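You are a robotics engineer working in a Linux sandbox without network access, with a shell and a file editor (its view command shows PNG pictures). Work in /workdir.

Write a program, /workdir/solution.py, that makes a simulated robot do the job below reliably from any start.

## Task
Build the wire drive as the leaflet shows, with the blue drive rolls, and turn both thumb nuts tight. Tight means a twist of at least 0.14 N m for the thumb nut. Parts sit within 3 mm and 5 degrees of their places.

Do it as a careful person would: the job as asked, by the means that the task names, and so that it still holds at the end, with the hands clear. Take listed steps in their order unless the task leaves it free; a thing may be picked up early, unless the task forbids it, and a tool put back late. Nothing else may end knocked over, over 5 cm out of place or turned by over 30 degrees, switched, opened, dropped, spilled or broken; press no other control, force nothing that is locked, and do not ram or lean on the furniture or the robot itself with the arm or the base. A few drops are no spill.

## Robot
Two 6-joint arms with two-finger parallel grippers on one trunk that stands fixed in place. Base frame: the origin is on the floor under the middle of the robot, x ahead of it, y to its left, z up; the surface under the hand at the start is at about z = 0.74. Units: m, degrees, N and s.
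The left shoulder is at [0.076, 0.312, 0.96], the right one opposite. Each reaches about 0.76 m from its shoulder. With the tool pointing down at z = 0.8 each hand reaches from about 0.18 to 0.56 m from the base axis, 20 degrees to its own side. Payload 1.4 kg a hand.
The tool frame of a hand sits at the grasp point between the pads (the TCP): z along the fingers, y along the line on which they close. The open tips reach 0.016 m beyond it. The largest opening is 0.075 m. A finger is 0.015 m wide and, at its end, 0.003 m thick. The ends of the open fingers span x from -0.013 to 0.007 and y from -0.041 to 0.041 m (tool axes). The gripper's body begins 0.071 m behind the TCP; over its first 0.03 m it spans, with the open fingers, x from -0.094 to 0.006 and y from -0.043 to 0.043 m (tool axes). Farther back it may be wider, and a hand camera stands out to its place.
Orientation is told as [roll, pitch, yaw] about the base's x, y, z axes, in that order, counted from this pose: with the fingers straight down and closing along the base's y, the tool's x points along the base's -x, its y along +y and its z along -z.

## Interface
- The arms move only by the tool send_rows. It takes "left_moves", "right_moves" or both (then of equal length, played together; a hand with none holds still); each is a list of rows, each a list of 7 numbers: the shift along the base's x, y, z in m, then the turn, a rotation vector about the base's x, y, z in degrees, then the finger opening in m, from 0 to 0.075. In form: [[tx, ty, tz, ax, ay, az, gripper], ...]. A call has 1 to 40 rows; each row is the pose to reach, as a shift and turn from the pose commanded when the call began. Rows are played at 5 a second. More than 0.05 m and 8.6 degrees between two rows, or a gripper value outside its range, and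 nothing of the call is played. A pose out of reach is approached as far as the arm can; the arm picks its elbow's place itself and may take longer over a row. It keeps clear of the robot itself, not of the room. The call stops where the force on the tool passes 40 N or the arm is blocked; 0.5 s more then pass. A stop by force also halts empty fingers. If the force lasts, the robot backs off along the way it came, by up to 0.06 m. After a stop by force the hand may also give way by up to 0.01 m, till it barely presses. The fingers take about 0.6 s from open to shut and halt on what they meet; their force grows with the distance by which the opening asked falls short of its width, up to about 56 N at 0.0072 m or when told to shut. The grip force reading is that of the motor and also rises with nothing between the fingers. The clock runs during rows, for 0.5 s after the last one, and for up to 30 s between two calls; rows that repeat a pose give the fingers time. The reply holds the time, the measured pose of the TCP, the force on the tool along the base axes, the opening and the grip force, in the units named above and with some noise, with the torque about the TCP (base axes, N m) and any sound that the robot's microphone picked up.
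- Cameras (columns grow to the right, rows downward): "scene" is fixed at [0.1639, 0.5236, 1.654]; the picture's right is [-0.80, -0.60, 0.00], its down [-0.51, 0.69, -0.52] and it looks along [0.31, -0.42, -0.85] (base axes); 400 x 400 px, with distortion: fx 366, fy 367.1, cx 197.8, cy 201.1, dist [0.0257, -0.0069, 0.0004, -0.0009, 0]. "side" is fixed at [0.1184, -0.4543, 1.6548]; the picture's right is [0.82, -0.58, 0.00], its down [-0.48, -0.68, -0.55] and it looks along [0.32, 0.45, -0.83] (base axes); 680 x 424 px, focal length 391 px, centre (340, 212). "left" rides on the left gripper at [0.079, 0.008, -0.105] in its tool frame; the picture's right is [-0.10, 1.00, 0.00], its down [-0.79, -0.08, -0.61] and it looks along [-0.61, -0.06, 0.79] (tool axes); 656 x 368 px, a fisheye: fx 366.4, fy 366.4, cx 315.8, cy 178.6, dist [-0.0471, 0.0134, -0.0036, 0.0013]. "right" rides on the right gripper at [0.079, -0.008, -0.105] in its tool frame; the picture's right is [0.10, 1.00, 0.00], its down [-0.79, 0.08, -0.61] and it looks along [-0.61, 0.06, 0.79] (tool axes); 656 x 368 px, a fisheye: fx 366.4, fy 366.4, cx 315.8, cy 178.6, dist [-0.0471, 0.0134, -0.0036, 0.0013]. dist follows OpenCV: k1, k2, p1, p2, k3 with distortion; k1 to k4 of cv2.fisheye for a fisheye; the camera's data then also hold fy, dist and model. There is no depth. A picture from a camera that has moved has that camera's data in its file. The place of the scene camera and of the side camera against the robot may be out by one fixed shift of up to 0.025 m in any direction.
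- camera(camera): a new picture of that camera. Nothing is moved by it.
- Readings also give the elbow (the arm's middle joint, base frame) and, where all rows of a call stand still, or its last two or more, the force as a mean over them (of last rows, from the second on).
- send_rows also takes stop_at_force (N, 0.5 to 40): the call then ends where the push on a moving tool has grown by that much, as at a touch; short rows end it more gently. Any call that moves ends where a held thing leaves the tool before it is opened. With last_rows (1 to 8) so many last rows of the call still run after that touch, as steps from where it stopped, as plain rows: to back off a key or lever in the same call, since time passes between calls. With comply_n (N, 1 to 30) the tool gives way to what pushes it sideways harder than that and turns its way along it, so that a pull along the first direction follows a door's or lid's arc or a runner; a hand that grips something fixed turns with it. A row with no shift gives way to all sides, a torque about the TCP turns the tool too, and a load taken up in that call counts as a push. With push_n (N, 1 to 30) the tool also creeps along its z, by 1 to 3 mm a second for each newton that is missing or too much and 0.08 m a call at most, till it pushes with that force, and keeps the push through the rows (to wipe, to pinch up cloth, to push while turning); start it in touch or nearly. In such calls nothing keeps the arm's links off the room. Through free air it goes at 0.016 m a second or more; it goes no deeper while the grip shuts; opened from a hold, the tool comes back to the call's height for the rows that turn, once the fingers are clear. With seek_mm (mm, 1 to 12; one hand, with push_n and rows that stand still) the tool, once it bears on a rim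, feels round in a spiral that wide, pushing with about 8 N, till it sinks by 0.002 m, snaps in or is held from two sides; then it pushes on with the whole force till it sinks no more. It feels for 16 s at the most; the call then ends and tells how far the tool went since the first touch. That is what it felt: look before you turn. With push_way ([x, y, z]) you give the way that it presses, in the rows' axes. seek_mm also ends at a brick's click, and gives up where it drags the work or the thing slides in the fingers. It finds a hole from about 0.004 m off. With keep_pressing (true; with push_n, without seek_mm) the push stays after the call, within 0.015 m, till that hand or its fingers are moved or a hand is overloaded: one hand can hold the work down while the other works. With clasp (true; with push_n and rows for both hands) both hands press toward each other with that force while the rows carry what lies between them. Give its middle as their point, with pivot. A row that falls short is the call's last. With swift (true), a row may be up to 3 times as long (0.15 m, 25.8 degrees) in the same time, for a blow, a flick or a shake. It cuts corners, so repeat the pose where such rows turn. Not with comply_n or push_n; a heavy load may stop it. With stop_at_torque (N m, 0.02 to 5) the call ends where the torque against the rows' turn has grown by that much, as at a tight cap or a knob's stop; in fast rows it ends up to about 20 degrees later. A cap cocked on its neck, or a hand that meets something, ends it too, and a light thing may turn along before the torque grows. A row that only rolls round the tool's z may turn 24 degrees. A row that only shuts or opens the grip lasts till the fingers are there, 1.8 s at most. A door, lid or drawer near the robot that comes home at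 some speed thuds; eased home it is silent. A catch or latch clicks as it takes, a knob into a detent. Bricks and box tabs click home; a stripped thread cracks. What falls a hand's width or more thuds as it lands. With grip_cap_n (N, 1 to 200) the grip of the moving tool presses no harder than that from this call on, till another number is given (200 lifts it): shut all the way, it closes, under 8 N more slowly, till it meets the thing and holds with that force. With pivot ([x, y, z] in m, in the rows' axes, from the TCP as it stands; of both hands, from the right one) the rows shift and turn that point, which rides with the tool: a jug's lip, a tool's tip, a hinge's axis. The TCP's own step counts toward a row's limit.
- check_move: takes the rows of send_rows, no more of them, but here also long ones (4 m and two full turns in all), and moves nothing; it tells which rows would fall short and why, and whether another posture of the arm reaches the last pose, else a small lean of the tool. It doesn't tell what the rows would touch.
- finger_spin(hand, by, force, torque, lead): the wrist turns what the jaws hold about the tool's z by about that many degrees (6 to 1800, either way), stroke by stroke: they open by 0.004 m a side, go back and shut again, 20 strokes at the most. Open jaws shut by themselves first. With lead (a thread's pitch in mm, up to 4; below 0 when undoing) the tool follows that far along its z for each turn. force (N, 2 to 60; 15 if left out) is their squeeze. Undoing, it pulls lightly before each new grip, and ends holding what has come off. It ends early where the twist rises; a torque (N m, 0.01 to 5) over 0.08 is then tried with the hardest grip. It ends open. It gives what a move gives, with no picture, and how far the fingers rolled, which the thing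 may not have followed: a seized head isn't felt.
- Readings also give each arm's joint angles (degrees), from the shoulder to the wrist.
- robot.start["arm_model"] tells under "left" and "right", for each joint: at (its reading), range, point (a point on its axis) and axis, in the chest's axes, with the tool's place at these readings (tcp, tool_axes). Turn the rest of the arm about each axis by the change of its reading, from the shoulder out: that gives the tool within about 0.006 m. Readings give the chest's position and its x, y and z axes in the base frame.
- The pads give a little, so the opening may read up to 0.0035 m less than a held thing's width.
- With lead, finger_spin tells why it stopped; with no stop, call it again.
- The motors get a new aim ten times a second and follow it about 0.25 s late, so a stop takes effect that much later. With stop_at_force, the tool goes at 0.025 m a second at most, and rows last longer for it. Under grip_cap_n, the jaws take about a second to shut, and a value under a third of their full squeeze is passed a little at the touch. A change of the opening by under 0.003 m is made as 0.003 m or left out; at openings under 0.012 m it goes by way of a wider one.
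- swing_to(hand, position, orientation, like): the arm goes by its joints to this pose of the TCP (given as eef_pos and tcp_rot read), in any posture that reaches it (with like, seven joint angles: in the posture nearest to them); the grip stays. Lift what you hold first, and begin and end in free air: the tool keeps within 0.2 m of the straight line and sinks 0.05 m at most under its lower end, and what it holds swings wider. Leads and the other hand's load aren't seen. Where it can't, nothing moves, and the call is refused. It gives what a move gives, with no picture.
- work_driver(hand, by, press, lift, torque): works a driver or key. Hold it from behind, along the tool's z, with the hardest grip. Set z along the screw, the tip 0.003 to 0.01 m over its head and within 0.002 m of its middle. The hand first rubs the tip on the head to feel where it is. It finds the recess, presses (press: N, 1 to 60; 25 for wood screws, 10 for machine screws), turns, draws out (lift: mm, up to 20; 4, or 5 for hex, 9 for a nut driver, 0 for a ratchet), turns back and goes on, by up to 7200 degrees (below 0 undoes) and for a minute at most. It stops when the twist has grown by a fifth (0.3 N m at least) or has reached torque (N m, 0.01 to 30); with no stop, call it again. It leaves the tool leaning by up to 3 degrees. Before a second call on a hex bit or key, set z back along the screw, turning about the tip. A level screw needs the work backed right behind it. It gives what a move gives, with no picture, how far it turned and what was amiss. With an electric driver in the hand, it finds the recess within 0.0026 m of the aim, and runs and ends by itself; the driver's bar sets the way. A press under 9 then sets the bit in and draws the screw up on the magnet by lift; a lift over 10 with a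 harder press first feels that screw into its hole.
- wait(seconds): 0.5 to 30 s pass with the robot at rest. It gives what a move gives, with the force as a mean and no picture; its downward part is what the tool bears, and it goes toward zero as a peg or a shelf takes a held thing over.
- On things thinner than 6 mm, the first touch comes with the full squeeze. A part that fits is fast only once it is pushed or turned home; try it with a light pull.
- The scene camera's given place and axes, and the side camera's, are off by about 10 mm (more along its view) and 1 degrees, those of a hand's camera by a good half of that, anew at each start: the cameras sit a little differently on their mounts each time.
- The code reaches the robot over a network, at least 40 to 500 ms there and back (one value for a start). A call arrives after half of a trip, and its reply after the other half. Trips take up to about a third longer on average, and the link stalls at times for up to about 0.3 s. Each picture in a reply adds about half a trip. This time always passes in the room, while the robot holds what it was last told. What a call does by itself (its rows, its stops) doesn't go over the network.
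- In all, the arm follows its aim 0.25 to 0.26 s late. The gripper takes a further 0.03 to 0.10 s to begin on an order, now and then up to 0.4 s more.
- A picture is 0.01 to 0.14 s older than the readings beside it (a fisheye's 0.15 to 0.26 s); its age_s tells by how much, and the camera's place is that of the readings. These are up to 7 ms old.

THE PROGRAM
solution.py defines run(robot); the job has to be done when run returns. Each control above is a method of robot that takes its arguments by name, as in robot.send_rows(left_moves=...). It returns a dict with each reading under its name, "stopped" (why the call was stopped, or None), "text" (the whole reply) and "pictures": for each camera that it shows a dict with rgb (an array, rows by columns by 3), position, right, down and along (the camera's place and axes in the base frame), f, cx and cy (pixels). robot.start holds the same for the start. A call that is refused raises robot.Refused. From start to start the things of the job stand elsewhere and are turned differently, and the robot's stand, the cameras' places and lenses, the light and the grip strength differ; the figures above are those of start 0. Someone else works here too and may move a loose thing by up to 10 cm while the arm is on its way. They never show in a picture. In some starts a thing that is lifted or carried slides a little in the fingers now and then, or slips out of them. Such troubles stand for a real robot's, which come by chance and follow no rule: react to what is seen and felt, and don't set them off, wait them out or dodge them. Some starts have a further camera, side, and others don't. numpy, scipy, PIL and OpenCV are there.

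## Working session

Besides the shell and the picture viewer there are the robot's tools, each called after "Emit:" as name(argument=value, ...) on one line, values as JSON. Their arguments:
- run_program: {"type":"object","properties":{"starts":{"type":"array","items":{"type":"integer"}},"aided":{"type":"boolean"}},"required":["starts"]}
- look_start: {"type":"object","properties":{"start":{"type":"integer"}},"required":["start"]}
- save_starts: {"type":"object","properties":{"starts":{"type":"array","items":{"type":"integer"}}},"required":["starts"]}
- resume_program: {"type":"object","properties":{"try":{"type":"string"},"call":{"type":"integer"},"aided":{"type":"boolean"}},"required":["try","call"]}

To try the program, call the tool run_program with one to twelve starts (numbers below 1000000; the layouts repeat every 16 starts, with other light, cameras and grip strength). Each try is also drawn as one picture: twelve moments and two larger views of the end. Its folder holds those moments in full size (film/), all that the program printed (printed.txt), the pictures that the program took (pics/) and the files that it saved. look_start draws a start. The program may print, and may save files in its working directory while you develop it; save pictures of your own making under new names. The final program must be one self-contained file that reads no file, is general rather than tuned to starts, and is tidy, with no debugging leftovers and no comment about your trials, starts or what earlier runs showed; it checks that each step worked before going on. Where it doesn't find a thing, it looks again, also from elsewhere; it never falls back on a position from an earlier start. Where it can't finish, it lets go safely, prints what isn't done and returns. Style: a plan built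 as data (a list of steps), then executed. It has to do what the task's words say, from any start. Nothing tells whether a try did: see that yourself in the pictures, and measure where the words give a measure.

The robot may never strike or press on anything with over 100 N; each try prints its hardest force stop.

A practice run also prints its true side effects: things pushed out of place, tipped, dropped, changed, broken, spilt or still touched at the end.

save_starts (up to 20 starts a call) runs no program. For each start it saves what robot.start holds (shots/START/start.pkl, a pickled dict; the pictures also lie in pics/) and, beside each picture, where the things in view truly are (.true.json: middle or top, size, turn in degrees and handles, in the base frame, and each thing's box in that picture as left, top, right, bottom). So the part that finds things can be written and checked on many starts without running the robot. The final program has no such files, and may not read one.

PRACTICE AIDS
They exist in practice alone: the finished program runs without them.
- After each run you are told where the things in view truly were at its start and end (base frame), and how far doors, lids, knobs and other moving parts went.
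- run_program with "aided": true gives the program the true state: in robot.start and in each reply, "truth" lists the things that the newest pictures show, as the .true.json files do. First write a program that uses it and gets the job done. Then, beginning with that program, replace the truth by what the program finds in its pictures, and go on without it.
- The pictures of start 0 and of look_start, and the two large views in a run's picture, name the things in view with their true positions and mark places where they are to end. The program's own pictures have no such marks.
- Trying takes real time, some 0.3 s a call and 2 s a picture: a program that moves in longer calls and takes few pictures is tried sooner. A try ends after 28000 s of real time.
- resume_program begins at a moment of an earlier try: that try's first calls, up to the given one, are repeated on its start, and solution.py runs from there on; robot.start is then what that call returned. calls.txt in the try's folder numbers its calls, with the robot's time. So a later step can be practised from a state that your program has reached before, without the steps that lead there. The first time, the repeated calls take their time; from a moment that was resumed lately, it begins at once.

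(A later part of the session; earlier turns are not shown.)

```bash
cd /workdir && cat src/f_arm.py src/g_find.py
```

```text
# ---------------------------------------------------------------- moving one arm

# The joints stick within about these angles of their aim. Shaking the aim by as much lets them creep to it.
STICKING = np.array([0.28, 0.62, -0.52, 0.6, 0.4, 0.45])
STIFFNESS = np.array([1400.0, 1400, 1500, 140, 140, 140])  # N mm per degree
FADING = (2.2, -2.0, 1.8, -1.6, 1.4, -1.2, 1.0, -0.8, 0.0, 0.0)
TABLE_HEIGHT = 740.0
LEAST_BEND = 12.0
DEGREES = np.r_[np.ones(3), np.full(3, math.pi / 180)]
# What the readings miss: the six joints' offsets, the flange's shift and turn, and the foot's shift and tilt.
USUAL_ERRORS = np.r_[0, -0.25, 0.6, 0.25, 0, 0, -1.1, 0.2, -4.0, 0, 0.15, 0, 0, 0, -4, 0, -0.95]
ERROR_SPREADS = np.r_[0.6, 0.5, 0.6, 2.8, 2.0, 1.6, 1.3, 0.9, 1.0, 0.25, 0.25, 0.2, 11, 4, 4, 0.35, 0.3]


class Trouble(Exception):
    """A step did not work out."""


def read_pose(reply, side):
    roll, pitch, yaw = reply[side + "_tcp_rot"]
    return pose(np.array(reply[side + "_eef_pos"]) * 1000, turn("z", yaw) @ turn("y", pitch) @ turn("x", roll) @ DOWN)


def pointing(yaw, tilt):
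    """The tool pointing down, then tipped away from its camera and turned about the upright."""
    return turn("z", yaw) @ turn("y", -tilt) @ DOWN


def mount_of(view, tool, opening):
    """The camera's true pose in the tool's frame, from where the fingers show in its picture."""
    view.frame = given = inv(tool) @ view.given
    shape, fits = hand_shape(round(opening)), []
    for depth in (-14, -7, 0, 7, 14):
        place = pose(given[:3, 2] * depth)
        for _, old, new in best_slides(view, shape, place, (), 50, 2):
            start = pose(place[:3, 3] + (view.rays(new) - view.rays(old)) * 110)
            fits.append(fit([view], shape, start, belief(7, 0.35), expected=np.eye(4), sigmas=(4, 3, 2, 1.4, 1, 0.8)))
    return inv(max(fits, key=lambda f: f.score).place) @ given


def flex(angles):
    """How far the joints give under the arm's weight beyond what their motors read."""
    upper, fore, hand = np.sin(np.radians(np.cumsum(angles[1:4])))
    return np.array([0, 0.67 * upper + 0.39 * fore + 0.12 * hand, -0.48 * fore - 0.15 * hand, 0.7 * hand, 0, 0])


class Arm:
    """Moves the tool to true poses, making up for the joints' friction and for the errors of their readings."""

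    def __init__(self, robot, side, start):
        self.robot, self.side = robot, side
        self.chain = Chain(start, side)
        self.set_errors(USUAL_ERRORS)
        self.sag = np.array([0, -0.2, -0.12, 0, 0, 0])
        self.update(start)
        self.command, self.lead, self.load = self.read, np.zeros(6), None
        self.outward = 1 if side == "left" else -1
        self.home = self.polar(40 * self.outward, 270, TABLE_HEIGHT + 250, 0)
        self.asked = min(self.opening, 75.0)
        self.lens = View(start["pictures"][side])
        self.mount = mount_of(self.lens, self.read, self.opening)

    def polar(self, bearing, radius, height, tilt, yaw=0):
        """The tool's pose this far from the arm's foot, facing away from it."""
        return pose(apply(pose(self.chain.base, turn("z", bearing)), (radius, 0, height)), pointing(bearing + yaw, tilt))

    def update(self, reply):
        self.reply = reply
        self.read = read_pose(reply, self.side)
        self.opening = reply[self.side + "_opening"] * 1000
        self.moment = np.array(reply[self.side + "_moment"], float)

    def foot(self, errors):
        middle = self.chain.base + (0, 0, TABLE_HEIGHT + 130)
        return pose(middle) @ twist(np.r_[errors[12:], 0] * DEGREES) @ pose(-middle)

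    def true(self, angles, errors):
        """The tool's pose at these readings."""
        return self.foot(errors) @ self.chain.forward(angles + errors[:6] + flex(angles)) @ twist(errors[6:12] * DEGREES)

    def angles(self, tool):
        """The readings at which the tool truly has this pose."""
        q = self.chain.solve(self.from_foot @ tool @ self.from_flange) - self.errors[:6]
        return q - flex(q - flex(q))

    def drawn_in(self, tool):
        """The pose, moved toward the arm's foot as far as it takes to bring it within reach."""
        inward = pose(unit((self.chain.base - tool[:3, 3]) * (1, 1, 0)) * 2)
        for _ in range(100):
            if self.angles(tool)[2] > LEAST_BEND:
                break
            tool = inward @ tool
        return tool

    def set_errors(self, errors):
        self.errors, self.from_foot, self.from_flange = errors, inv(self.foot(errors)), inv(twist(errors[6:12] * DEGREES))

    @property
    def tool(self):
        return self.true(self.chain.solve(self.read), self.errors)

    @property
    def aim(self):
        return self.true(self.chain.solve(self.command) - self.lead, self.errors)

    def look(self):
        view = View(self.robot.camera(camera=self.side)["pictures"][self.side])
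        view.arm, view.angles, view.hand = self, self.chain.solve(self.read), hand_shape(round(self.opening))
        return self.placed(view)

    def placed(self, view):
        """Sets the view's pose by what is now known of the arm."""
        view.tool = self.true(view.angles, self.errors)
        view.frame = view.tool @ self.mount
        view.covers = [(view.hand, view.tool)]
        return view

    def lead_for(self, angles, press):
        """How far the joints' aims must lead to bear the load's weight, and to press its foot down with this force."""
        if self.load is None:
            return self.sag.copy()
        moved, points, axes = self.chain.frames(angles)
        place, kind = moved @ self.chain.tool @ self.load.held, self.load.kind
        middle, foot = (cross(axes, point - points)[:, 2] for point in apply(place, (kind.shape.centre, (0, 0, 0))))
        return self.sag + (middle * kind.weight - foot * press) / STIFFNESS

    def play(self, tools, shakes=(), opening=None, presses=0.0, **options):
        """Sends the poses as rows, the last of them shaken."""
        self.asked = self.asked if opening is None else float(np.clip(opening, 0, 75))
        shakes = np.r_[np.zeros(len(tools) - len(shakes)), shakes]
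        low, high = (self.chain.range + (2, -2)).T
        size = 3 if options.get("swift") else 1
        last, commands = self.chain.solve(self.command), [self.command]
        for tool, shake, press in zip(tools, shakes, np.broadcast_to(presses, len(tools))):
            q = self.angles(tool)
            self.lead = self.lead_for(q, press)
            q = np.clip(q + self.lead + STICKING * shake, low + (0, 0, 5, 0, 0, 0), high)
            for count in itertools.count(1):
                steps = commands[-1:] + [self.chain.forward(last + (q - last) * (k + 1) / count) for k in range(count)]
                if all(norm((b - a)[:3, 3]) < 48 * size and angle(b @ inv(a)) < 8.4 * size for a, b in zip(steps, steps[1:])):
                    break
            last, commands = q, commands + steps[1:]
        del commands[0]
        for first in range(0, len(commands), 40):
            part = commands[first:first + 40]
            rows = [[*((c[:3, 3] - self.command[:3, 3]) / 1000).tolist(),
                     *np.degrees(rotvec(c @ inv(self.command))).tolist(), self.asked / 1000] for c in part]
            self.update(self.robot.send_rows(**{self.side + "_moves": rows}, **options))
            self.command = part[-1]
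            if self.reply["stopped"] or "out of reach" in self.reply["text"]:
                self.command, self.lead = self.read, np.zeros(6)
                return False
        return True

    def way(self, *goals, step=40.0, begin=None):
        """Poses along straight lines that bend round the arm's own foot, turning as the joints do."""
        here, tools = self.aim if begin is None else begin, []
        for goal in goals:
            a, b = self.angles(here), self.angles(goal)
            turned = sum(angle(self.chain.forward(a + (b - a) * (k + 1) / 4) @ inv(self.chain.forward(a + (b - a) * k / 4)))
                         for k in range(4))
            count = max(math.ceil(norm(goal[:3, 3] - here[:3, 3]) / step), math.ceil(turned / 6.5),
                        math.ceil(np.abs(b - a).max() / 9), 1)
            least = min(330, *(norm((end[:3, 3] - self.chain.base)[:2]) for end in (here, goal)))
            for share in np.arange(1, count) / count:
                point = here[:3, 3] + share * (goal[:3, 3] - here[:3, 3]) - self.chain.base
                point[:2] *= max(1, least / norm(point[:2]))
                tools.append(pose(point + self.chain.base, self.true(a + share * (b - a), self.errors)))
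            tools.append(goal)
            here = goal
        return tools

    def follow(self, tools, shakes=(), opening=None):
        if not self.play(tools, shakes, opening):
            raise Trouble("the %s arm stopped short: %s" % (self.side, self.reply["stopped"] or "out of reach"))

    def go(self, *goals, opening=None, step=40.0):
        self.follow(self.way(*goals, step=step) + [goals[-1]] * 4, opening=opening)

    def settle(self, *goals, step=3.5):
        """Creeps there and comes to rest in the middle of the friction, so that further small moves are exact."""
        tools = self.way(*goals, step=step)
        self.follow(tools + [goals[-1]] * len(FADING), np.r_[1.3 * (-1.0) ** np.arange(len(tools), 0, -1), FADING])
        miss = self.chain.solve(self.command) - self.chain.solve(self.read) - self.lead
        LOG("settled", self.side, miss, self.sag, self.chain.solve(self.read)[2])
        if np.abs(miss).max() < 1.0:
            self.sag += 0.35 * np.clip(miss, -0.5, 0.5)

    def grip(self, opening, **options):
        self.play([self.aim], opening=opening, **options)


# ---------------------------------------------------------------- finding things on the green mat

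SURE, LIKELY = 0.45, 0.32


def tints(view):
    """Per pixel, against the mat: the logarithms of red / green, of blue / green and of the brightness."""
    if view.tints is None:
        logs = np.log(cv2.GaussianBlur(view.rgb.astype(np.float32), (0, 0), 0.7) + 4)
        raw = np.dstack([logs[..., 0] - logs[..., 1], logs[..., 2] - logs[..., 1], logs[..., 1]])
        sample = raw[::3, ::3].reshape(-1, 3)
        green = -(sample[:, 0] + sample[:, 1]) / 2
        sample = sample[(green > 0.13) & (green < 0.33) & (sample[:, 0] < -0.02) & (sample[:, 1] < -0.08) & (sample[:, 2] > 3.6)]
        view.tints = raw - np.float32(np.median(sample, axis=0) if len(sample) > 200 else (-0.2, -0.25, 4.6))
    return view.tints


def plate_guesses(views, count=3):
    """Likely places of the plate, best first: a grey rectangle with mat all round. It may lie the other way round."""
    cell = 4.0
    xs, ys = np.arange(60, 900, cell), np.arange(-760, 760, cell)
    grid = np.dstack([*np.meshgrid(xs, ys), np.full((len(ys), len(xs)), TABLE_HEIGHT - TABLE)])
    grey, mat, seen = np.zeros((3,) + grid.shape[:2], np.float32)
    for view in views:
        u, v, light = cv2.split(tints(view))
        pixels = view.project(grid).astype(np.float32)
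        free = view.inside(pixels) & (apply(inv(view.frame), grid)[..., 2] > 50)
        for shape, place in view.covers:
            free[free] = ~shape.hides(apply(inv(place), view.frame[:3, 3]), apply(inv(place), grid[free]), 1.0)
        free &= cv2.remap(light, pixels, None, cv2.INTER_LINEAR) > -0.6
        for total, mask in ((grey, (np.hypot(u - 0.3, v - 0.13) < 0.16) & (light < 0.85)), (mat, np.hypot(u, v) < 0.12)):
            total += free * cv2.remap(mask.astype(np.float32), pixels, None, cv2.INTER_LINEAR)
        seen += free
    grey, mat = (2 * grey - seen) / (seen + 0.2), (mat - 0.7 * grey) / (seen + 0.2)
    x, y = np.meshgrid(*[np.arange(-40, 41) * cell] * 2)
    yaws, scores = np.arange(-180, 0, 5), []
    for a in np.radians(yaws):
        out = np.maximum(np.abs(x * math.cos(a) + y * math.sin(a)) - 88, np.abs(y * math.cos(a) - x * math.sin(a)) - 60)
        inner, rim = np.float32(out < 0), np.float32((out > 0) & (out < 30))
        scores.append(cv2.filter2D(grey, -1, inner / inner.sum()) + cv2.filter2D(mat, -1, rim / rim.sum()))
    best, guesses = np.max(scores, axis=0), []
    for _ in range(count):
        row, column = np.unravel_index(best.argmax(), best.shape)
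        guesses.append(pose(grid[row, column], turn("z", yaws[np.argmax([s[row, column] for s in scores])])))
        best[norm(grid - grid[row, column], axis=2) < 100] = -9
    return guesses


def colours(view, solids):
    """The colour of every second pixel; HIDDEN where the hand or one of the solids shows."""
    u, v, light = cv2.split(np.ascontiguousarray(tints(view)[::2, ::2]))
    grey, gold = np.hypot(u - 0.28, v - 0.1) < 0.2, (v < -0.4) & (u > 0.1)
    tests = {MAT: (np.hypot(u, v) < 0.12) & (light > -1.1), BLUE: (v > 0.36) & (u < 0.2), GREEN: (u < -0.25) & (v < -0.1),
             RED: (u > 0.85), YELLOW: gold & (light > 0.1), BRASS: gold, STEEL: grey & (light > -0.55), BLACK: grey | (light < -1.1)}
    labels = np.select(list(tests.values()), list(tests), OTHER).astype(np.uint8)
    pixels = np.dstack(np.meshgrid(*(np.arange(1, n, 4) for n in view.size)))
    hidden = np.zeros(pixels.shape[:2], bool)
    for shape, place in list(view.covers) + list(solids):
        hidden |= silhouette(view, shape, place, pixels, 2.0)
    labels[cv2.resize(hidden.astype(np.uint8), labels.shape[::-1], interpolation=cv2.INTER_NEAREST) > 0] = HIDDEN
    return labels


def silhouette(view, shape, place, pixels, grow=0.0):
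    back = inv(place)
    eye = apply(back, view.frame[:3, 3])
    return shape.hides(eye, eye + 2000 * view.rays(pixels.reshape(-1, 2)) @ back[:3, :3].T, grow).reshape(pixels.shape[:-1])


class Survey:
    """What several pictures show of the table round the plate, leaving out the solids that are known."""

    CELL = 4.0

    def __init__(self, views, plate, solids):
        self.views, self.plate, self.solids = views, plate, solids
        self.labels = [colours(view, solids) for view in views]
        self.cells = np.dstack(np.meshgrid(np.arange(-580, 581, self.CELL), np.arange(-320, 421, self.CELL)))

    def shares(self, height):
        """Per colour and cell at this height, the weight of the pictures that show that colour there."""
        points = apply(self.plate, np.dstack([self.cells, np.full(self.cells.shape[:2], TABLE + height)]))
        total = np.zeros((HIDDEN,) + points.shape[:2], np.float32)
        for view, labels in zip(self.views, self.labels):
            seen = apply(inv(view.frame), points)
            found = cv2.remap(labels, (view.pixels(seen) / 2).astype(np.float32), None, cv2.INTER_NEAREST, borderValue=HIDDEN)
            weight = np.where(seen[..., 2] > 0, (300 / norm(seen, axis=2)) ** 3, 0)
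            total += (found == np.arange(HIDDEN)[:, None, None]) * weight.astype(np.float32)
        return total

    def leaflet(self):
        """Its foot is a straight edge of its own length at which the mat ends."""
        shares = self.shares(0)
        mat = (np.minimum(4 * shares[MAT], shares.sum(0)) * 2 - shares.sum(0)) / (shares.sum(0) + 0.03)
        x, y = np.meshgrid(*[np.arange(-64, 65) * self.CELL] * 2)
        yaws, scores = np.arange(-30, 31, 2), []
        for a in np.radians(yaws):
            side, back = np.abs(x * math.cos(a) + y * math.sin(a)) - 210, y * math.cos(a) - x * math.sin(a)
            paper = np.float32((side < 0) & (back > 0) & (back < 40))
            rim = np.float32((side < 30) & (back > -24) & (back < 40)) - paper
            scores.append(cv2.filter2D(mat, -1, rim / rim.sum() - paper / paper.sum()) * (self.cells[..., 1] > 70))
        k, row, column = np.unravel_index(np.argmax(scores), np.shape(scores))
        guess = self.plate @ shift(*self.cells[row, column], TABLE) @ turn("z", yaws[k])
        return upright(fit(self.views, LEAFLET, guess, belief((15, 8, 1), (0.2, 0.2, 2)), self.solids, sigmas=(5, 3, 2)).place)

    def bare(self):
        """Points near the plate that have mat, or loose things on it, all round them."""
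        shares = self.shares(0)
        mat = np.uint8(shares[MAT] > 0.5 * shares.sum(0))
        mat = cv2.erode(cv2.morphologyEx(mat, cv2.MORPH_CLOSE, np.ones((21, 21), np.uint8)), np.ones((17, 17), np.uint8))
        cells = self.cells[::10, ::10][mat[::10, ::10] > 0]
        return apply(self.plate, [(*cell, TABLE) for cell in cells if norm(cell) < 330] or np.zeros((0, 3)))

    def spots(self, shares, colours):
        """Places on the table where a patch of these colours stands out, the plainest first."""
        share = shares[list(colours)].sum(0) / (shares.sum(0) + 0.03)
        around = cv2.GaussianBlur(shares[MAT] / (shares.sum(0) + 0.03), (0, 0), 10)
        peak = cv2.GaussianBlur(share, (0, 0), 1.8) - cv2.GaussianBlur(share, (0, 0), 8)
        tops = (peak >= cv2.dilate(peak, np.ones((11, 11), np.uint8))) & (peak > 0.1) & (around > 0.2)
        return [apply(self.plate, (*cell, TABLE)) for cell in self.cells[tops][np.argsort(-peak[tops])]]

    def shown(self, k, points):
        """The share of the points that picture k shows."""
        seen = apply(inv(self.views[k].frame), points)
        pixels = self.views[k].pixels(seen)
        free = self.views[k].inside(pixels) & (seen[:, 2] > 0)
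        free[free] = self.labels[k][tuple((pixels[free, ::-1] / 2).astype(int).T)] != HIDDEN
        return free.mean()

    def best_views(self, point, count):
        def worth(k):
            eye = self.views[k].frame[:3, 3]
            around = point + 25 * np.array(list(itertools.product((-1, 0, 1), (-1, 0, 1), (0, 1))))
            return self.shown(k, around) ** 3 * max(eye[2] - point[2], 1) ** 0.5 / norm(eye - point) ** 2.5

        order = sorted(range(len(self.views)), key=worth, reverse=True)[:count]
        return [k for k in order if worth(k) > 0.2 * worth(order[0])]

    def match(self, kind, point, poses):
        """Those of the poses, slid about near the point, whose silhouettes cover the most of the kind's colours."""
        slides = np.dstack(np.meshgrid(*[np.arange(-32, 33, 2.0)] * 2))
        middle = point + (0, 0, kind.shape.centre[2])
        places = [pose(point - apply(p, kind.shape.centre) * (1, 1, 0)) @ p for p in poses]
        totals, areas = np.zeros((len(poses),) + slides.shape[:2]), np.zeros(len(poses))
        for k in self.best_views(point, 3):
            view, worth = self.views[k], kind.worth[self.labels[k]]
            centre = view.project(middle)
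            scale = view.focal[0] / norm(view.frame[:3, 3] - middle)
            r = int(kind.shape.radius * scale * 0.62) + 3
            moves = (view.project(middle + np.dstack([slides, 0 * slides[..., 0]])) - centre) / 2
            reach = int(np.abs(moves).max()) + 2
            patch = cv2.getRectSubPix(np.pad(worth, 1), (2 * (r + reach) + 1,) * 2, tuple(centre / 2 + 1))
            pixels = centre + 2.0 * np.dstack(np.meshgrid(*[np.arange(-r, r + 1)] * 2))
            for n, place in enumerate(places):
                inner = silhouette(view, kind.shape, place, pixels).astype(np.float32)
                rim = cv2.dilate(inner, np.ones((5, 5), np.uint8)) - inner
                answer = cv2.matchTemplate(patch, inner, cv2.TM_CCORR) - 0.5 * cv2.matchTemplate(np.maximum(patch, 0), rim, cv2.TM_CCORR)
                totals[n] += cv2.remap(answer, (moves + reach).astype(np.float32), None, cv2.INTER_LINEAR)
                areas[n] += inner.sum()
        tops = totals.reshape(len(poses), -1)
        return [(tops[n].max() / max(areas[n], 1), tops[n].max(), shift(*slides.reshape(-1, 2)[tops[n].argmax()]) @ places[n])
                for n in np.argsort(-tops.max(1))]

    def identify(self, kind, point, poses):
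        """The thing of this kind that best explains what shows at the point, with its score; or None."""
        matches, things = self.match(kind, point, poses), []
        for fill, cover, place in matches[:4]:
            if fill > 0.2 and cover > 0.8 * matches[0][1]:
                fits = [search(self.views[k], kind.shape, [place], 5, belief((4, 4, 2), (0.5, 0.5, 8)), self.solids, 1, (2.5, 1.6, 1))
                        for k in self.best_views(apply(place, kind.shape.centre * (1, 1, 0)), 3)]
                fits = sorted(fits, key=lambda f: -f.score * min(1, f.length / 100))[:2]
                if fits:
                    things.append(Thing(kind, fits[0].place, np.mean([f.score for f in fits]) + 0.3 * (fill - 0.65)))
        return max(things, key=lambda thing: thing.score, default=None)

    def things(self, wanted):
        """The most likely places of things of the wanted kinds."""
        shares, found = self.shares(8), []
        for kind in (k for k in KINDS if k in wanted):
            poses = [turn("z", a) for a in ((0,) if kind.round else range(0, kind.period, 15))]
            for point in self.spots(shares, (YELLOW, BRASS) if kind.colours[0] in (YELLOW, BRASS) else kind.colours[:1])[:10]:
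                sure = [t for t in found if t.score > SURE]
                if sum(t.kind is kind for t in sure) < wanted.count(kind) and not any(t.covers(point) for t in sure):
                    found += filter(None, [self.identify(kind, point, poses)])
        chosen = []
        for thing in sorted(found, key=lambda t: -t.score):
            room = sum(t.kind is thing.kind for t in chosen) < wanted.count(thing.kind)
            if room and not any(t.covers(thing.middle) or thing.covers(t.middle) for t in chosen):
                chosen.append(thing)
        return chosen
```

```bash
cd /workdir && cat src/h_bench.py src/i_grips.py src/j_scout.py src/k_plan.py
```

```text
# ---------------------------------------------------------------- what is known of the bench

class Bench:
    """The plate, the loose things and the fitted ones, and the arms' errors as they show against the plate."""

    def __init__(self, arms):
        self.arms = arms
        self.plate = self.leaflet = None
        self.sights, self.loose, self.fitted, self.bare = [], [], {}, []

    def assembly(self, plate=None, without=None):
        plate = self.plate if plate is None else plate
        return [(PLATE, plate)] + [(t.kind.shape, plate @ t.place) for t in self.fitted.values() if t is not without]

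    def fixtures(self):
        return [(PLATFORM, np.eye(4))] + ([] if self.leaflet is None else [(LEAFLET, self.leaflet)])

    def solids(self, without=None):
        loose = [(t.kind.shape, t.place) for t in self.loose if t is not without and not t.lost]
        return self.assembly(without=without) + self.fixtures() + loose

    def add_sight(self, view, found):
        """Takes in one more view of the plate, and fits the plate's place and both arms' errors to all of them."""
        weight = inv(inv(found.information + belief(50, 20)) * 2 + inv(belief(0.3, 0.1)))
        self.plate = self.plate if self.sights else upright(found.place)
        self.sights.append((view.arm, view.angles, inv(found.place) @ view.tool, weight))
        state = np.r_[self.plate[:3, 3], heading(self.plate), np.concatenate([arm.errors for arm in self.arms])]
        usual = np.r_[0, 0, TABLE_HEIGHT - TABLE, 0, np.tile(USUAL_ERRORS, len(self.arms))]
        prior = np.r_[0, 0, 1.5 ** -2, 0, np.tile(ERROR_SPREADS ** -2.0, len(self.arms))]
        size = len(USUAL_ERRORS)
        for round_ in range(3):
            left, right = np.diag(prior), -prior * (state - usual)
            for arm, angles, seen, weight in self.sights:
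                own = np.r_[0:4, 4 + size * self.arms.index(arm) + np.arange(size)]

                def miss(x):
                    return untwist(seen @ inv(arm.true(angles, x[4:])) @ pose(x[:3], turn("z", x[3])))

                now = miss(state[own])
                slope = np.array([miss(state[own] + 0.01 * e) - now for e in np.eye(4 + size)]).T * 100
                trust = weight / (1 + now @ weight @ now / 40) if round_ else weight
                left[np.ix_(own, own)] += slope.T @ trust @ slope
                right[own] -= slope.T @ trust @ now
            state = state + np.linalg.solve(left, right)
        self.plate = pose(state[:3], turn("z", state[3]))
        for arm, errors in zip(self.arms, state[4:].reshape(-1, size)):
            arm.set_errors(errors)

    def room(self, points, without=None, enough=20.0):
        """The least distance of the points from the table and from all that stands on it or hangs over it."""
        least = min(enough, points[:, 2].min() - (self.plate[2, 3] + TABLE) + 6)
        low, high = points.min(0), points.max(0)
        for shape, place in self.solids(without):
            centre = apply(place, shape.centre)
            if norm(centre - np.clip(centre, low, high)) < shape.radius + enough:
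                near = points[norm(points - centre, axis=1) < shape.radius + enough]
                if len(near):
                    doubt = 12 * (shape is LEAFLET) + 5 * (shape is PLATFORM)
                    least = min(least, shape.distance(apply(inv(place), near)).min() - doubt)
        return least

    def route(self, arm, goal, cloud):
        """The corners of the lowest way up, across and down on which these points of the tool keep clear."""
        routes = []
        for pull, level in itertools.product((0, 90, 180), TABLE_HEIGHT + np.array([62, 100, 116, 145, 185, 235])):
            first, last = (arm.drawn_in(shift(z=max(0, level - apply(end, cloud)[:, 2].min())) @ end) for end in (arm.aim, goal))
            across = arm.way(last, begin=first, step=20)
            middle = across[len(across) // 2]
            corners = [first] + [pose(unit((arm.chain.base - middle[:3, 3]) * (1, 1, 0)) * pull) @ middle] * (pull > 0) + [last]
            tools = [first] + arm.way(*corners[1:], begin=first, step=20)
            routes.append((min(self.room(apply(tool, cloud)) for tool in tools), corners))
            if routes[-1][0] > 14:
                break
        return max(routes, key=lambda route: route[0])[1]

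    def travel(self, arm, goal, opening=None):
        """Sends the other arm home, then takes this one over all that is in the way to the goal."""
        for other in self.arms:
            if other is not arm and norm(other.aim[:3, 3] - other.home[:3, 3]) > 30:
                self.move(other, other.home)
        self.move(arm, goal, opening)

    def move(self, arm, goal, opening=None):
        cloud, load = hand_cloud(round(max(arm.opening, opening or 0))), arm.load
        if load is not None:
            cloud = np.vstack([cloud, apply(load.held, load.kind.shape.skin[::3])])
        corners = []
        for corner in self.route(arm, goal, cloud):
            if min(norm(corner[:3, 3] - end[:3, 3]) for end in (arm.aim, goal)) > 3:
                corners += [corner] * 3
        arm.go(*corners, goal, opening=opening, step=40.0 if load is None else 24.0)


# ---------------------------------------------------------------- choosing arm and grip

TILTS = (-24, -16, -8, 0, 8, 16, 24, 32, 40, 46, 52)
PICKING_GAP, PLACING_GAP = 14, 7
START_TURN = 25


class Grip:
    """The tool's pose in a part's frame. Grips of one style differ only by a turn that the part doesn't show."""

    def __init__(self, kind, closing, tilt, floor):
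        tool = pointing(closing, tilt)
        tips, pad = apply(tool, ((7, 0, TIP), (-3, 0, TIP))), apply(tool, (1, 0, 12))
        self.tool = shift(kind.hold[0] - pad[0], kind.hold[1] - pad[1], floor - tips[:, 2].min()) @ tool
        self.closing, self.tilt, self.floor, self.width = closing, tilt, floor, kind.widths[closing]
        self.style = (tilt, floor, 0 if kind.round else closing)
        self.cost = ((tilt - 10) / 22) ** 2 + (floor - kind.floors[0]) / 6


@functools.lru_cache(maxsize=None)
def grips_of(kind):
    """The grips in which only the pads touch the part."""
    grips = [Grip(kind, *choice) for choice in itertools.product(kind.widths, TILTS, kind.floors)]
    return [grip for grip in grips if all(kind.shape.distance(apply(grip.tool, hand_cloud(round(grip.width + gap)))).min() > 0.9
                                          for gap in (5, PICKING_GAP))]


def strain(arm, tool):
    """How awkward this pose is for the arm: 0 is easy, from 1 on it is out of bounds."""
    q = arm.angles(tool)
    margin = np.r_[np.delete(q - arm.chain.range[:, 0], 2), arm.chain.range[:, 1] - q].min()
    wrist = apply(tool, arm.chain.wrist) - arm.chain.base
    return max(0.0, (48 - q[2]) / (48 - LEAST_BEND), (22 - margin) / 18, (260 - norm(wrist[:2])) / 100)


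def effort(arm, tool):
    worst, q = strain(arm, tool), arm.angles(tool)
    return math.inf if worst >= 1 else 3 * worst ** 2 + (q[5] / 110) ** 2 + (max(0, 90 - q[2]) / 70) ** 2


def cost_of(bench, arm, tool, opening, without):
    """The effort of this pose, and more where the hand comes near to something, there or on its way up."""
    cost = effort(arm, tool)
    if cost == math.inf:
        return cost
    cloud = hand_cloud(round(opening))
    tools = [shift(z=rise) @ tool for rise in (0, 12, 25)] + [arm.drawn_in(shift(z=rise) @ tool) for rise in (50, 90)]
    room = bench.room(np.vstack([apply(t, cloud) for t in tools]), without, 7.0)
    return math.inf if room < 0.8 else cost + (7 - room) ** 2 / 10


def blindness(bench, thing, place, eye):
    """The share of the thing that other things would hide from this eye."""
    points = apply(place, thing.kind.shape.skin[::9])
    hidden = np.zeros(len(points), bool)
    for shape, where in bench.solids(thing):
        hidden |= shape.hides(apply(inv(where), eye), apply(inv(where), points))
    return hidden.mean()


def holds(bench, thing, place, gap):
    """The arms and grips that can hold the thing at this place, as (cost, arm, grip), best first.

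    On the plate the elbow has to be well bent, also while a nut is turned: a stretched arm follows badly.
    """
    options = []
    for arm, grip in itertools.product(bench.arms, grips_of(thing.kind)):
        tool = place @ grip.tool
        cost = cost_of(bench, arm, tool, grip.width + gap, thing) + grip.cost / 2
        if cost < math.inf:
            cost += 4 * blindness(bench, thing, place, (tool @ arm.mount)[:3, 3]) ** 2
            cost += sum(1.5 for other, tried in thing.failures if other is arm and angle(tool @ inv(tried)) < 25)
            if gap == PLACING_GAP:
                tools = [place @ turn("z", a) @ grip.tool for a in ((-START_TURN, START_TURN) if thing.kind is NUT else (0,))]
                cost += max(max(0, 54 - arm.angles(t)[2]) ** 2 / 60 + 20 * (strain(arm, t) >= 1) for t in tools)
            options.append((cost, arm, grip))
    return sorted(options, key=lambda option: option[0])


class Way:
    """One carry: this arm takes the thing with this grip and brings it to the end, which is its seat if final."""

    def __init__(self, cost, arm, grip, thing, end, final=True):
        self.cost, self.arm, self.grip, self.thing, self.end, self.final = cost, arm, grip, thing, end, final


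def direct_ways(thing, end, takes, puts):
    best = {(arm, grip.style): (cost, grip) for cost, arm, grip in reversed(puts)}
    return [Way(cost + best[arm, grip.style][0], arm, grip, thing, end @ turn("z", best[arm, grip.style][1].closing - grip.closing))
            for cost, arm, grip in takes if (arm, grip.style) in best]


def free_places(bench, thing):
    """Places and turns in which the thing would stand on bare mat, well clear of all else."""
    kind = thing.kind
    around = 34 + kind.shape.radius
    ring = np.array([(r * math.cos(a), r * math.sin(a), 6) for r in np.linspace(0, around, 5) for a in np.arange(24) * math.pi / 12])
    return [pose(point, thing.place) @ turn("z", yaw) @ pose(-kind.shape.centre * (1, 1, 0))
            for point in bench.bare if bench.room(point + ring, thing) > 2 for yaw in range(0, 360, 45)]


def relay_ways(bench, thing, takes, puts):
    """Ways to set the thing down where one of the grips in puts can take it up again."""
    def varied(options):
        return list({(arm, grip.tilt, grip.closing // 90): (cost, arm, grip) for cost, arm, grip in reversed(options[:80])}.values())

    def best(options, place):
        return min(((cost + effort(arm, place @ grip.tool), cost, arm, grip) for cost, arm, grip in options), key=lambda o: o[0])

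    takes, puts = (sorted(varied(options), key=lambda o: o[0])[:8] for options in (takes, puts))
    legs = sorted(((best(takes, place), best(puts, place), place) for place in free_places(bench, thing)),
                  key=lambda leg: leg[0][0] + leg[1][0] + norm(leg[2][:2, 3] - thing.place[:2, 3]) / 500)
    return [Way(sum(cost + cost_of(bench, arm, place @ grip.tool, grip.width + PICKING_GAP, thing) for _, cost, arm, grip in (first, last)),
                first[2], first[3], thing, place, False) for first, last, place in legs[:20]]


def best_way(bench, things, seat, relay):
    """The easiest way to bring one of the things to the seat, by way of the mat where that is much easier."""
    ways, options = [], []
    for thing in things:
        takes, puts = holds(bench, thing, thing.place, PICKING_GAP), holds(bench, thing, seat, PLACING_GAP)
        ways += direct_ways(thing, seat, takes, puts)
        options += [(thing, takes, puts)] * bool(takes and puts)
    least = min((way.cost for way in ways), default=math.inf)
    for thing, takes, puts in options:
        if least == math.inf or relay and takes[0][0] + puts[0][0] + 2.5 < least:
            ways += [way for way in relay_ways(bench, thing, takes, puts) if way.cost + 2.5 < least]
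    return min(ways, key=lambda way: way.cost, default=None)


# ---------------------------------------------------------------- looking round

# The tool's distance from the arm's foot, its height over the table, its tilt and its turn.
LOOKOUTS = ((230, 175, -8, 0), (260, 200, 0, 80), (260, 200, 0, -80), (330, 250, 3, 0), (420, 225, 8, 0))


def bearing(arm, point):
    x, y = point[:2] - arm.chain.base[:2]
    return math.degrees(math.atan2(y, x))


def viewpoint(target, yaw, tilt, distance):
    """The tool's pose from which its camera sees the target beside the fingers, from this far."""
    tool = pointing(yaw, tilt)
    return pose(target - apply(tool, (79 - 0.45 * distance, 0, -105 + 0.89 * distance)), tool)


class Scout:
    """Finds the plate, the leaflet and the loose things with the hands' cameras."""

    def __init__(self, bench):
        self.bench, self.views = bench, []

    def look_from(self, arm, tool):
        self.bench.travel(arm, tool, opening=75)
        self.views.append(arm.look())
        return self.views[-1]

    def survey(self, solids):
        return Survey([view.arm.placed(view) for view in self.views], self.bench.plate, solids)

    def guesses(self, pictures):
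        """Where the plate may be: by each fixed camera, then by a sweep of the hands."""
        for name in ("scene", "side"):
            if name in pictures:
                yield from plate_guesses([View(pictures[name])])
        for arm, side in itertools.product(self.bench.arms, (70, 35, 0, -30)):
            self.look_from(arm, arm.polar(side * arm.outward, 280, TABLE_HEIGHT + 250, 10))
        yield from plate_guesses(self.views)

    def find_plate(self, pictures):
        """Returns the arm that saw it."""
        bench = self.bench
        for guess in self.guesses(pictures):
            bench.plate = guess
            arm = min(bench.arms, key=lambda a: norm(guess[:3, 3] - a.chain.base))
            tilt = np.clip(math.degrees(math.atan2(norm((guess[:3, 3] - arm.chain.base)[:2]) - 200, 290)) - 27, 0, 35)
            view = self.look_from(arm, arm.polar(np.clip(bearing(arm, guess[:3, 3]), -90, 90), 280, TABLE_HEIGHT + 250, tilt))
            starts = [nearer(view, guess, k) @ turn("z", a + b) for a in (0, 180) for b in (-8, 0, 8) for k in (0.9, 1, 1.1)]
            found = fit([view], PLATE, search(view, PLATE, starts, 70, belief(30, 6), count=6).place, belief(30, 6))
            LOG("first", found.score, found.place[:3, 3], heading(found.place), lean(found.place))
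            if found.score > 0.35 and found.length > 400:
                bench.add_sight(view, found)
                return arm
        raise Trouble("the plate was not found")

    def calibrate(self, arm):
        """Looks at the plate in five postures that differ as much as they can."""
        bench, centre = self.bench, self.bench.plate[:3, 3]
        tools = [viewpoint(centre, bearing(arm, centre) + yaw, tilt, distance)
                 for yaw in range(-75, 76, 15) for tilt in (0, 10, 20, 30, 38) for distance in (230, 260, 300)]
        options = [(tool, arm.angles(tool)) for tool in tools if strain(arm, tool) < 0.67 and tool[2, 3] > centre[2] + 85]
        chosen = sorted(options, key=lambda o: strain(arm, o[0]) + abs(o[1][5]) / 100 - o[0][2, 3] / 200)[:1]
        while 0 < len(chosen) < 5:
            chosen.append(max(options, key=lambda o: min(norm((o[1] - q) * (2, 2, 1, 1, 1, 0.5)) for _, q in chosen)))
        for tool, _ in chosen[:1] + sorted(chosen[1:], key=lambda o: o[1][5]):
            view = self.look_from(arm, tool)
            found = search(view, PLATE, [bench.plate], 60, belief(10, 3))
            LOG("calibrate", arm.side, found.score, untwist(inv(bench.plate) @ found.place) / DEGREES)
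            if found.score > 0.3:
                bench.add_sight(view, found)

    def covered(self, arm, tool, cells):
        """Which of the points the arm's camera shows well from this pose."""
        frame = tool @ arm.mount
        seen = apply(inv(frame), cells)
        good = arm.lens.inside(arm.lens.pixels(seen), 15) & (norm(seen, axis=1) < 500) & (seen[:, 2] > 0)
        for shape, place in [(hand_shape(75), tool)] + self.bench.assembly() + self.bench.fixtures():
            good[good] = ~shape.hides(apply(inv(place), frame[:3, 3]), apply(inv(place), cells[good]), 4)
        return good

    def table_points(self):
        """The table's points round the plate that an arm can reach."""
        cells = apply(self.bench.plate, [(x, y, TABLE + 10) for x in range(-500, 501, 20) for y in range(-260, 321, 20)])
        reach = np.min([norm((cells - arm.chain.base)[:, :2], axis=1) for arm in self.bench.arms], axis=0)
        return cells[(reach > 150) & (reach < 720)]

    def tour(self, arms, cells, enough):
        """Poses from which the arms add the most to what the pictures show of these points, in a handy order."""
        options = []
        for arm, side, (radius, height, tilt, yaw) in itertools.product(arms, range(-48, 109, 12), LOOKOUTS):
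            tool = arm.polar(side * arm.outward, radius, TABLE_HEIGHT + height, tilt, yaw)
            if strain(arm, tool) < 0.85 and self.bench.room(apply(tool, hand_cloud(75))) > 15:
                options.append((arm, tool, self.covered(arm, tool, cells)))
        worth = 0.25 ** sum((self.covered(view.arm, view.tool, cells) for view in self.views), np.zeros(len(cells)))
        chosen = []
        while options and len(chosen) < 12:
            arm, tool, good = options.pop(int(np.argmax([worth @ option[2] for option in options])))
            if worth @ good < enough * len(cells):
                break
            worth[good] *= 0.25
            chosen.append((arm, tool))
        return sorted(chosen, key=lambda c: (arms.index(c[0]), bearing(c[0], c[1][:3, 3]) * c[0].outward))

    def take_stock(self, pictures):
        """Finds the plate, learns the arms' errors against it, and finds all else that is on the table."""
        bench = self.bench
        first = self.find_plate(pictures)
        arms = sorted(bench.arms, key=lambda arm: arm is not first)
        for k, arm in enumerate(arms):
            self.calibrate(arm)
            bench.leaflet = self.survey(bench.assembly()).leaflet()
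            for _, tool in (stop for stop in self.tour(arms[k:], self.table_points(), 0.02) if stop[0] is arm):
                self.look_from(arm, tool)
        bench.leaflet = self.survey(bench.assembly()).leaflet()
        survey = self.survey(bench.solids())
        bench.bare = survey.bare()
        bench.loose = [Thing(kind, bench.plate) for kind in KINDS for _ in range(kind.count)]
        for thing in bench.loose:
            thing.lost = True
        self.enter_finds(survey)
        LOG("stock", self)
        self.views = []

    def enter_finds(self, survey):
        """Gives the lost things the places that the survey finds for them; they stay lost where it is doubtful."""
        lost = [thing for thing in self.bench.loose if thing.lost]
        for found in survey.things([thing.kind for thing in lost]):
            thing = min((t for t in lost if t.kind is found.kind), key=lambda t: norm(t.middle - found.middle))
            lost.remove(thing)
            if not found.kind.round and found.kind.period < 360 and abs(heading(inv(thing.place) @ found.place)) > 90:
                found.place = found.place @ turn("z", 180)
            LOG("found", found.kind.name, found.score, found.place[:3, 3], heading(found.place))
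            if found.score > LIKELY or thing.place is self.bench.plate:
                thing.place, thing.lost = found.place, found.score <= LIKELY

    def find_lost(self):
        """Looks for the lost things, first where they were last and then ever farther afield."""
        bench, cells = self.bench, self.table_points()
        for reach, enough in ((130, 0.12), (260, 0.05), (2000, 0.02), (2000, 0.004)):
            lost = [thing for thing in bench.loose if thing.lost]
            if not lost:
                break
            near = cells[np.min([norm((cells - thing.middle)[:, :2], axis=1) for thing in lost], axis=0) < reach]
            for arm, tool in self.tour(bench.arms, near, enough) if len(near) else ():
                self.look_from(arm, tool)
            if self.views:
                self.enter_finds(self.survey(bench.solids()))
        self.views = []
        bench.loose = [thing for thing in bench.loose if not (thing.lost and thing.kind is YELLOW_ROLL)]
        for thing in bench.loose:
            if thing.lost:
                raise Trouble("a %s was not found" % thing.kind.name)

    def confirm(self, view, target):
        """Makes sure that the target and its neighbours are still where they were seen."""
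        bench = self.bench
        survey = Survey([view], bench.plate, bench.assembly() + bench.fixtures())
        for thing in bench.loose:
            shown = survey.shown(0, apply(thing.place, thing.kind.shape.skin[::5]))
            if norm(thing.middle - target.middle) < 140 and shown > (0.4 if thing is target else 0.9) and len(target.failures) < 3:
                fill, _, place = survey.match(thing.kind, thing.middle - (0, 0, thing.kind.shape.centre[2]), [pose(axes=thing.place)])[0]
                LOG("confirm", thing.kind.name, shown, fill, (place - thing.place)[:2, 3])
                if fill < 0.2 or norm((place - thing.place)[:2, 3]) > 17:
                    found = search(view, thing.kind.shape, [thing.place], 20, belief((6, 6, 2), (0.3, 0.3, 8)), bench.solids(thing))
                    LOG("confirm edges", found.score)
                    thing.lost = found.score < 0.33
        if any(thing.lost for thing in bench.loose):
            raise Trouble("something has been moved")


# ---------------------------------------------------------------- the plan, in the leaflet's order

class Step:
    """What to do with which part: its seat on the plate, and how high over the seat it first meets its pin or pocket.

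    A part with a swing goes on turned by that many degrees and is then swung shut.
    """

    def __init__(self, action, label, kind, seat, entry, swing=0.0):
        self.action, self.label, self.kind, self.seat, self.entry, self.swing = action, label, kind, seat, entry, swing


PLAN = [
    Step("fit", "small gear", SMALL_GEAR, shift(*SMALL_PIN, 0), 14.5),
    Step("fit", "left large gear", LARGE_GEAR, shift(*STUDS[0], 0), 28.1),
    Step("fit", "right large gear", LARGE_GEAR, shift(*STUDS[1], 0), 28.1),
    Step("fit", "left blue roll", BLUE_ROLL, shift(*STUDS[0], 8.3), 11.7),
    Step("fit", "right blue roll", BLUE_ROLL, shift(*STUDS[1], 8.3), 11.7),
    Step("start", "left thumb nut", NUT, shift(*STUDS[0], 20.3), 7.8),
    Step("tighten", "left thumb nut", NUT, shift(*STUDS[0], 20.3), 7.8),
    Step("start", "right thumb nut", NUT, shift(*STUDS[1], 20.3), 7.8),
    Step("tighten", "right thumb nut", NUT, shift(*STUDS[1], 20.3), 7.8),
    Step("fit", "middle guide", MIDDLE_GUIDE, shift(*MIDDLE_POCKET, -6.5), 6.5),
    Step("fit", "inlet guide", INLET_GUIDE, shift(*INLET_POCKET, -6.5), 6.5),
    Step("fit", "left pressure arm", LEFT_ARM, shift(*ARM_PINS[0], 0), 28.9, -5.0),
    Step("fit", "right pressure arm", RIGHT_ARM, shift(*ARM_PINS[1], 0), 28.9, 5.0),
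    Step("fit", "left tensioner", TENSIONER, shift(*SIDE_PINS[0], 0), 21.0),
    Step("fit", "right tensioner", TENSIONER, shift(*SIDE_PINS[1], 0), 21.0),
]
```

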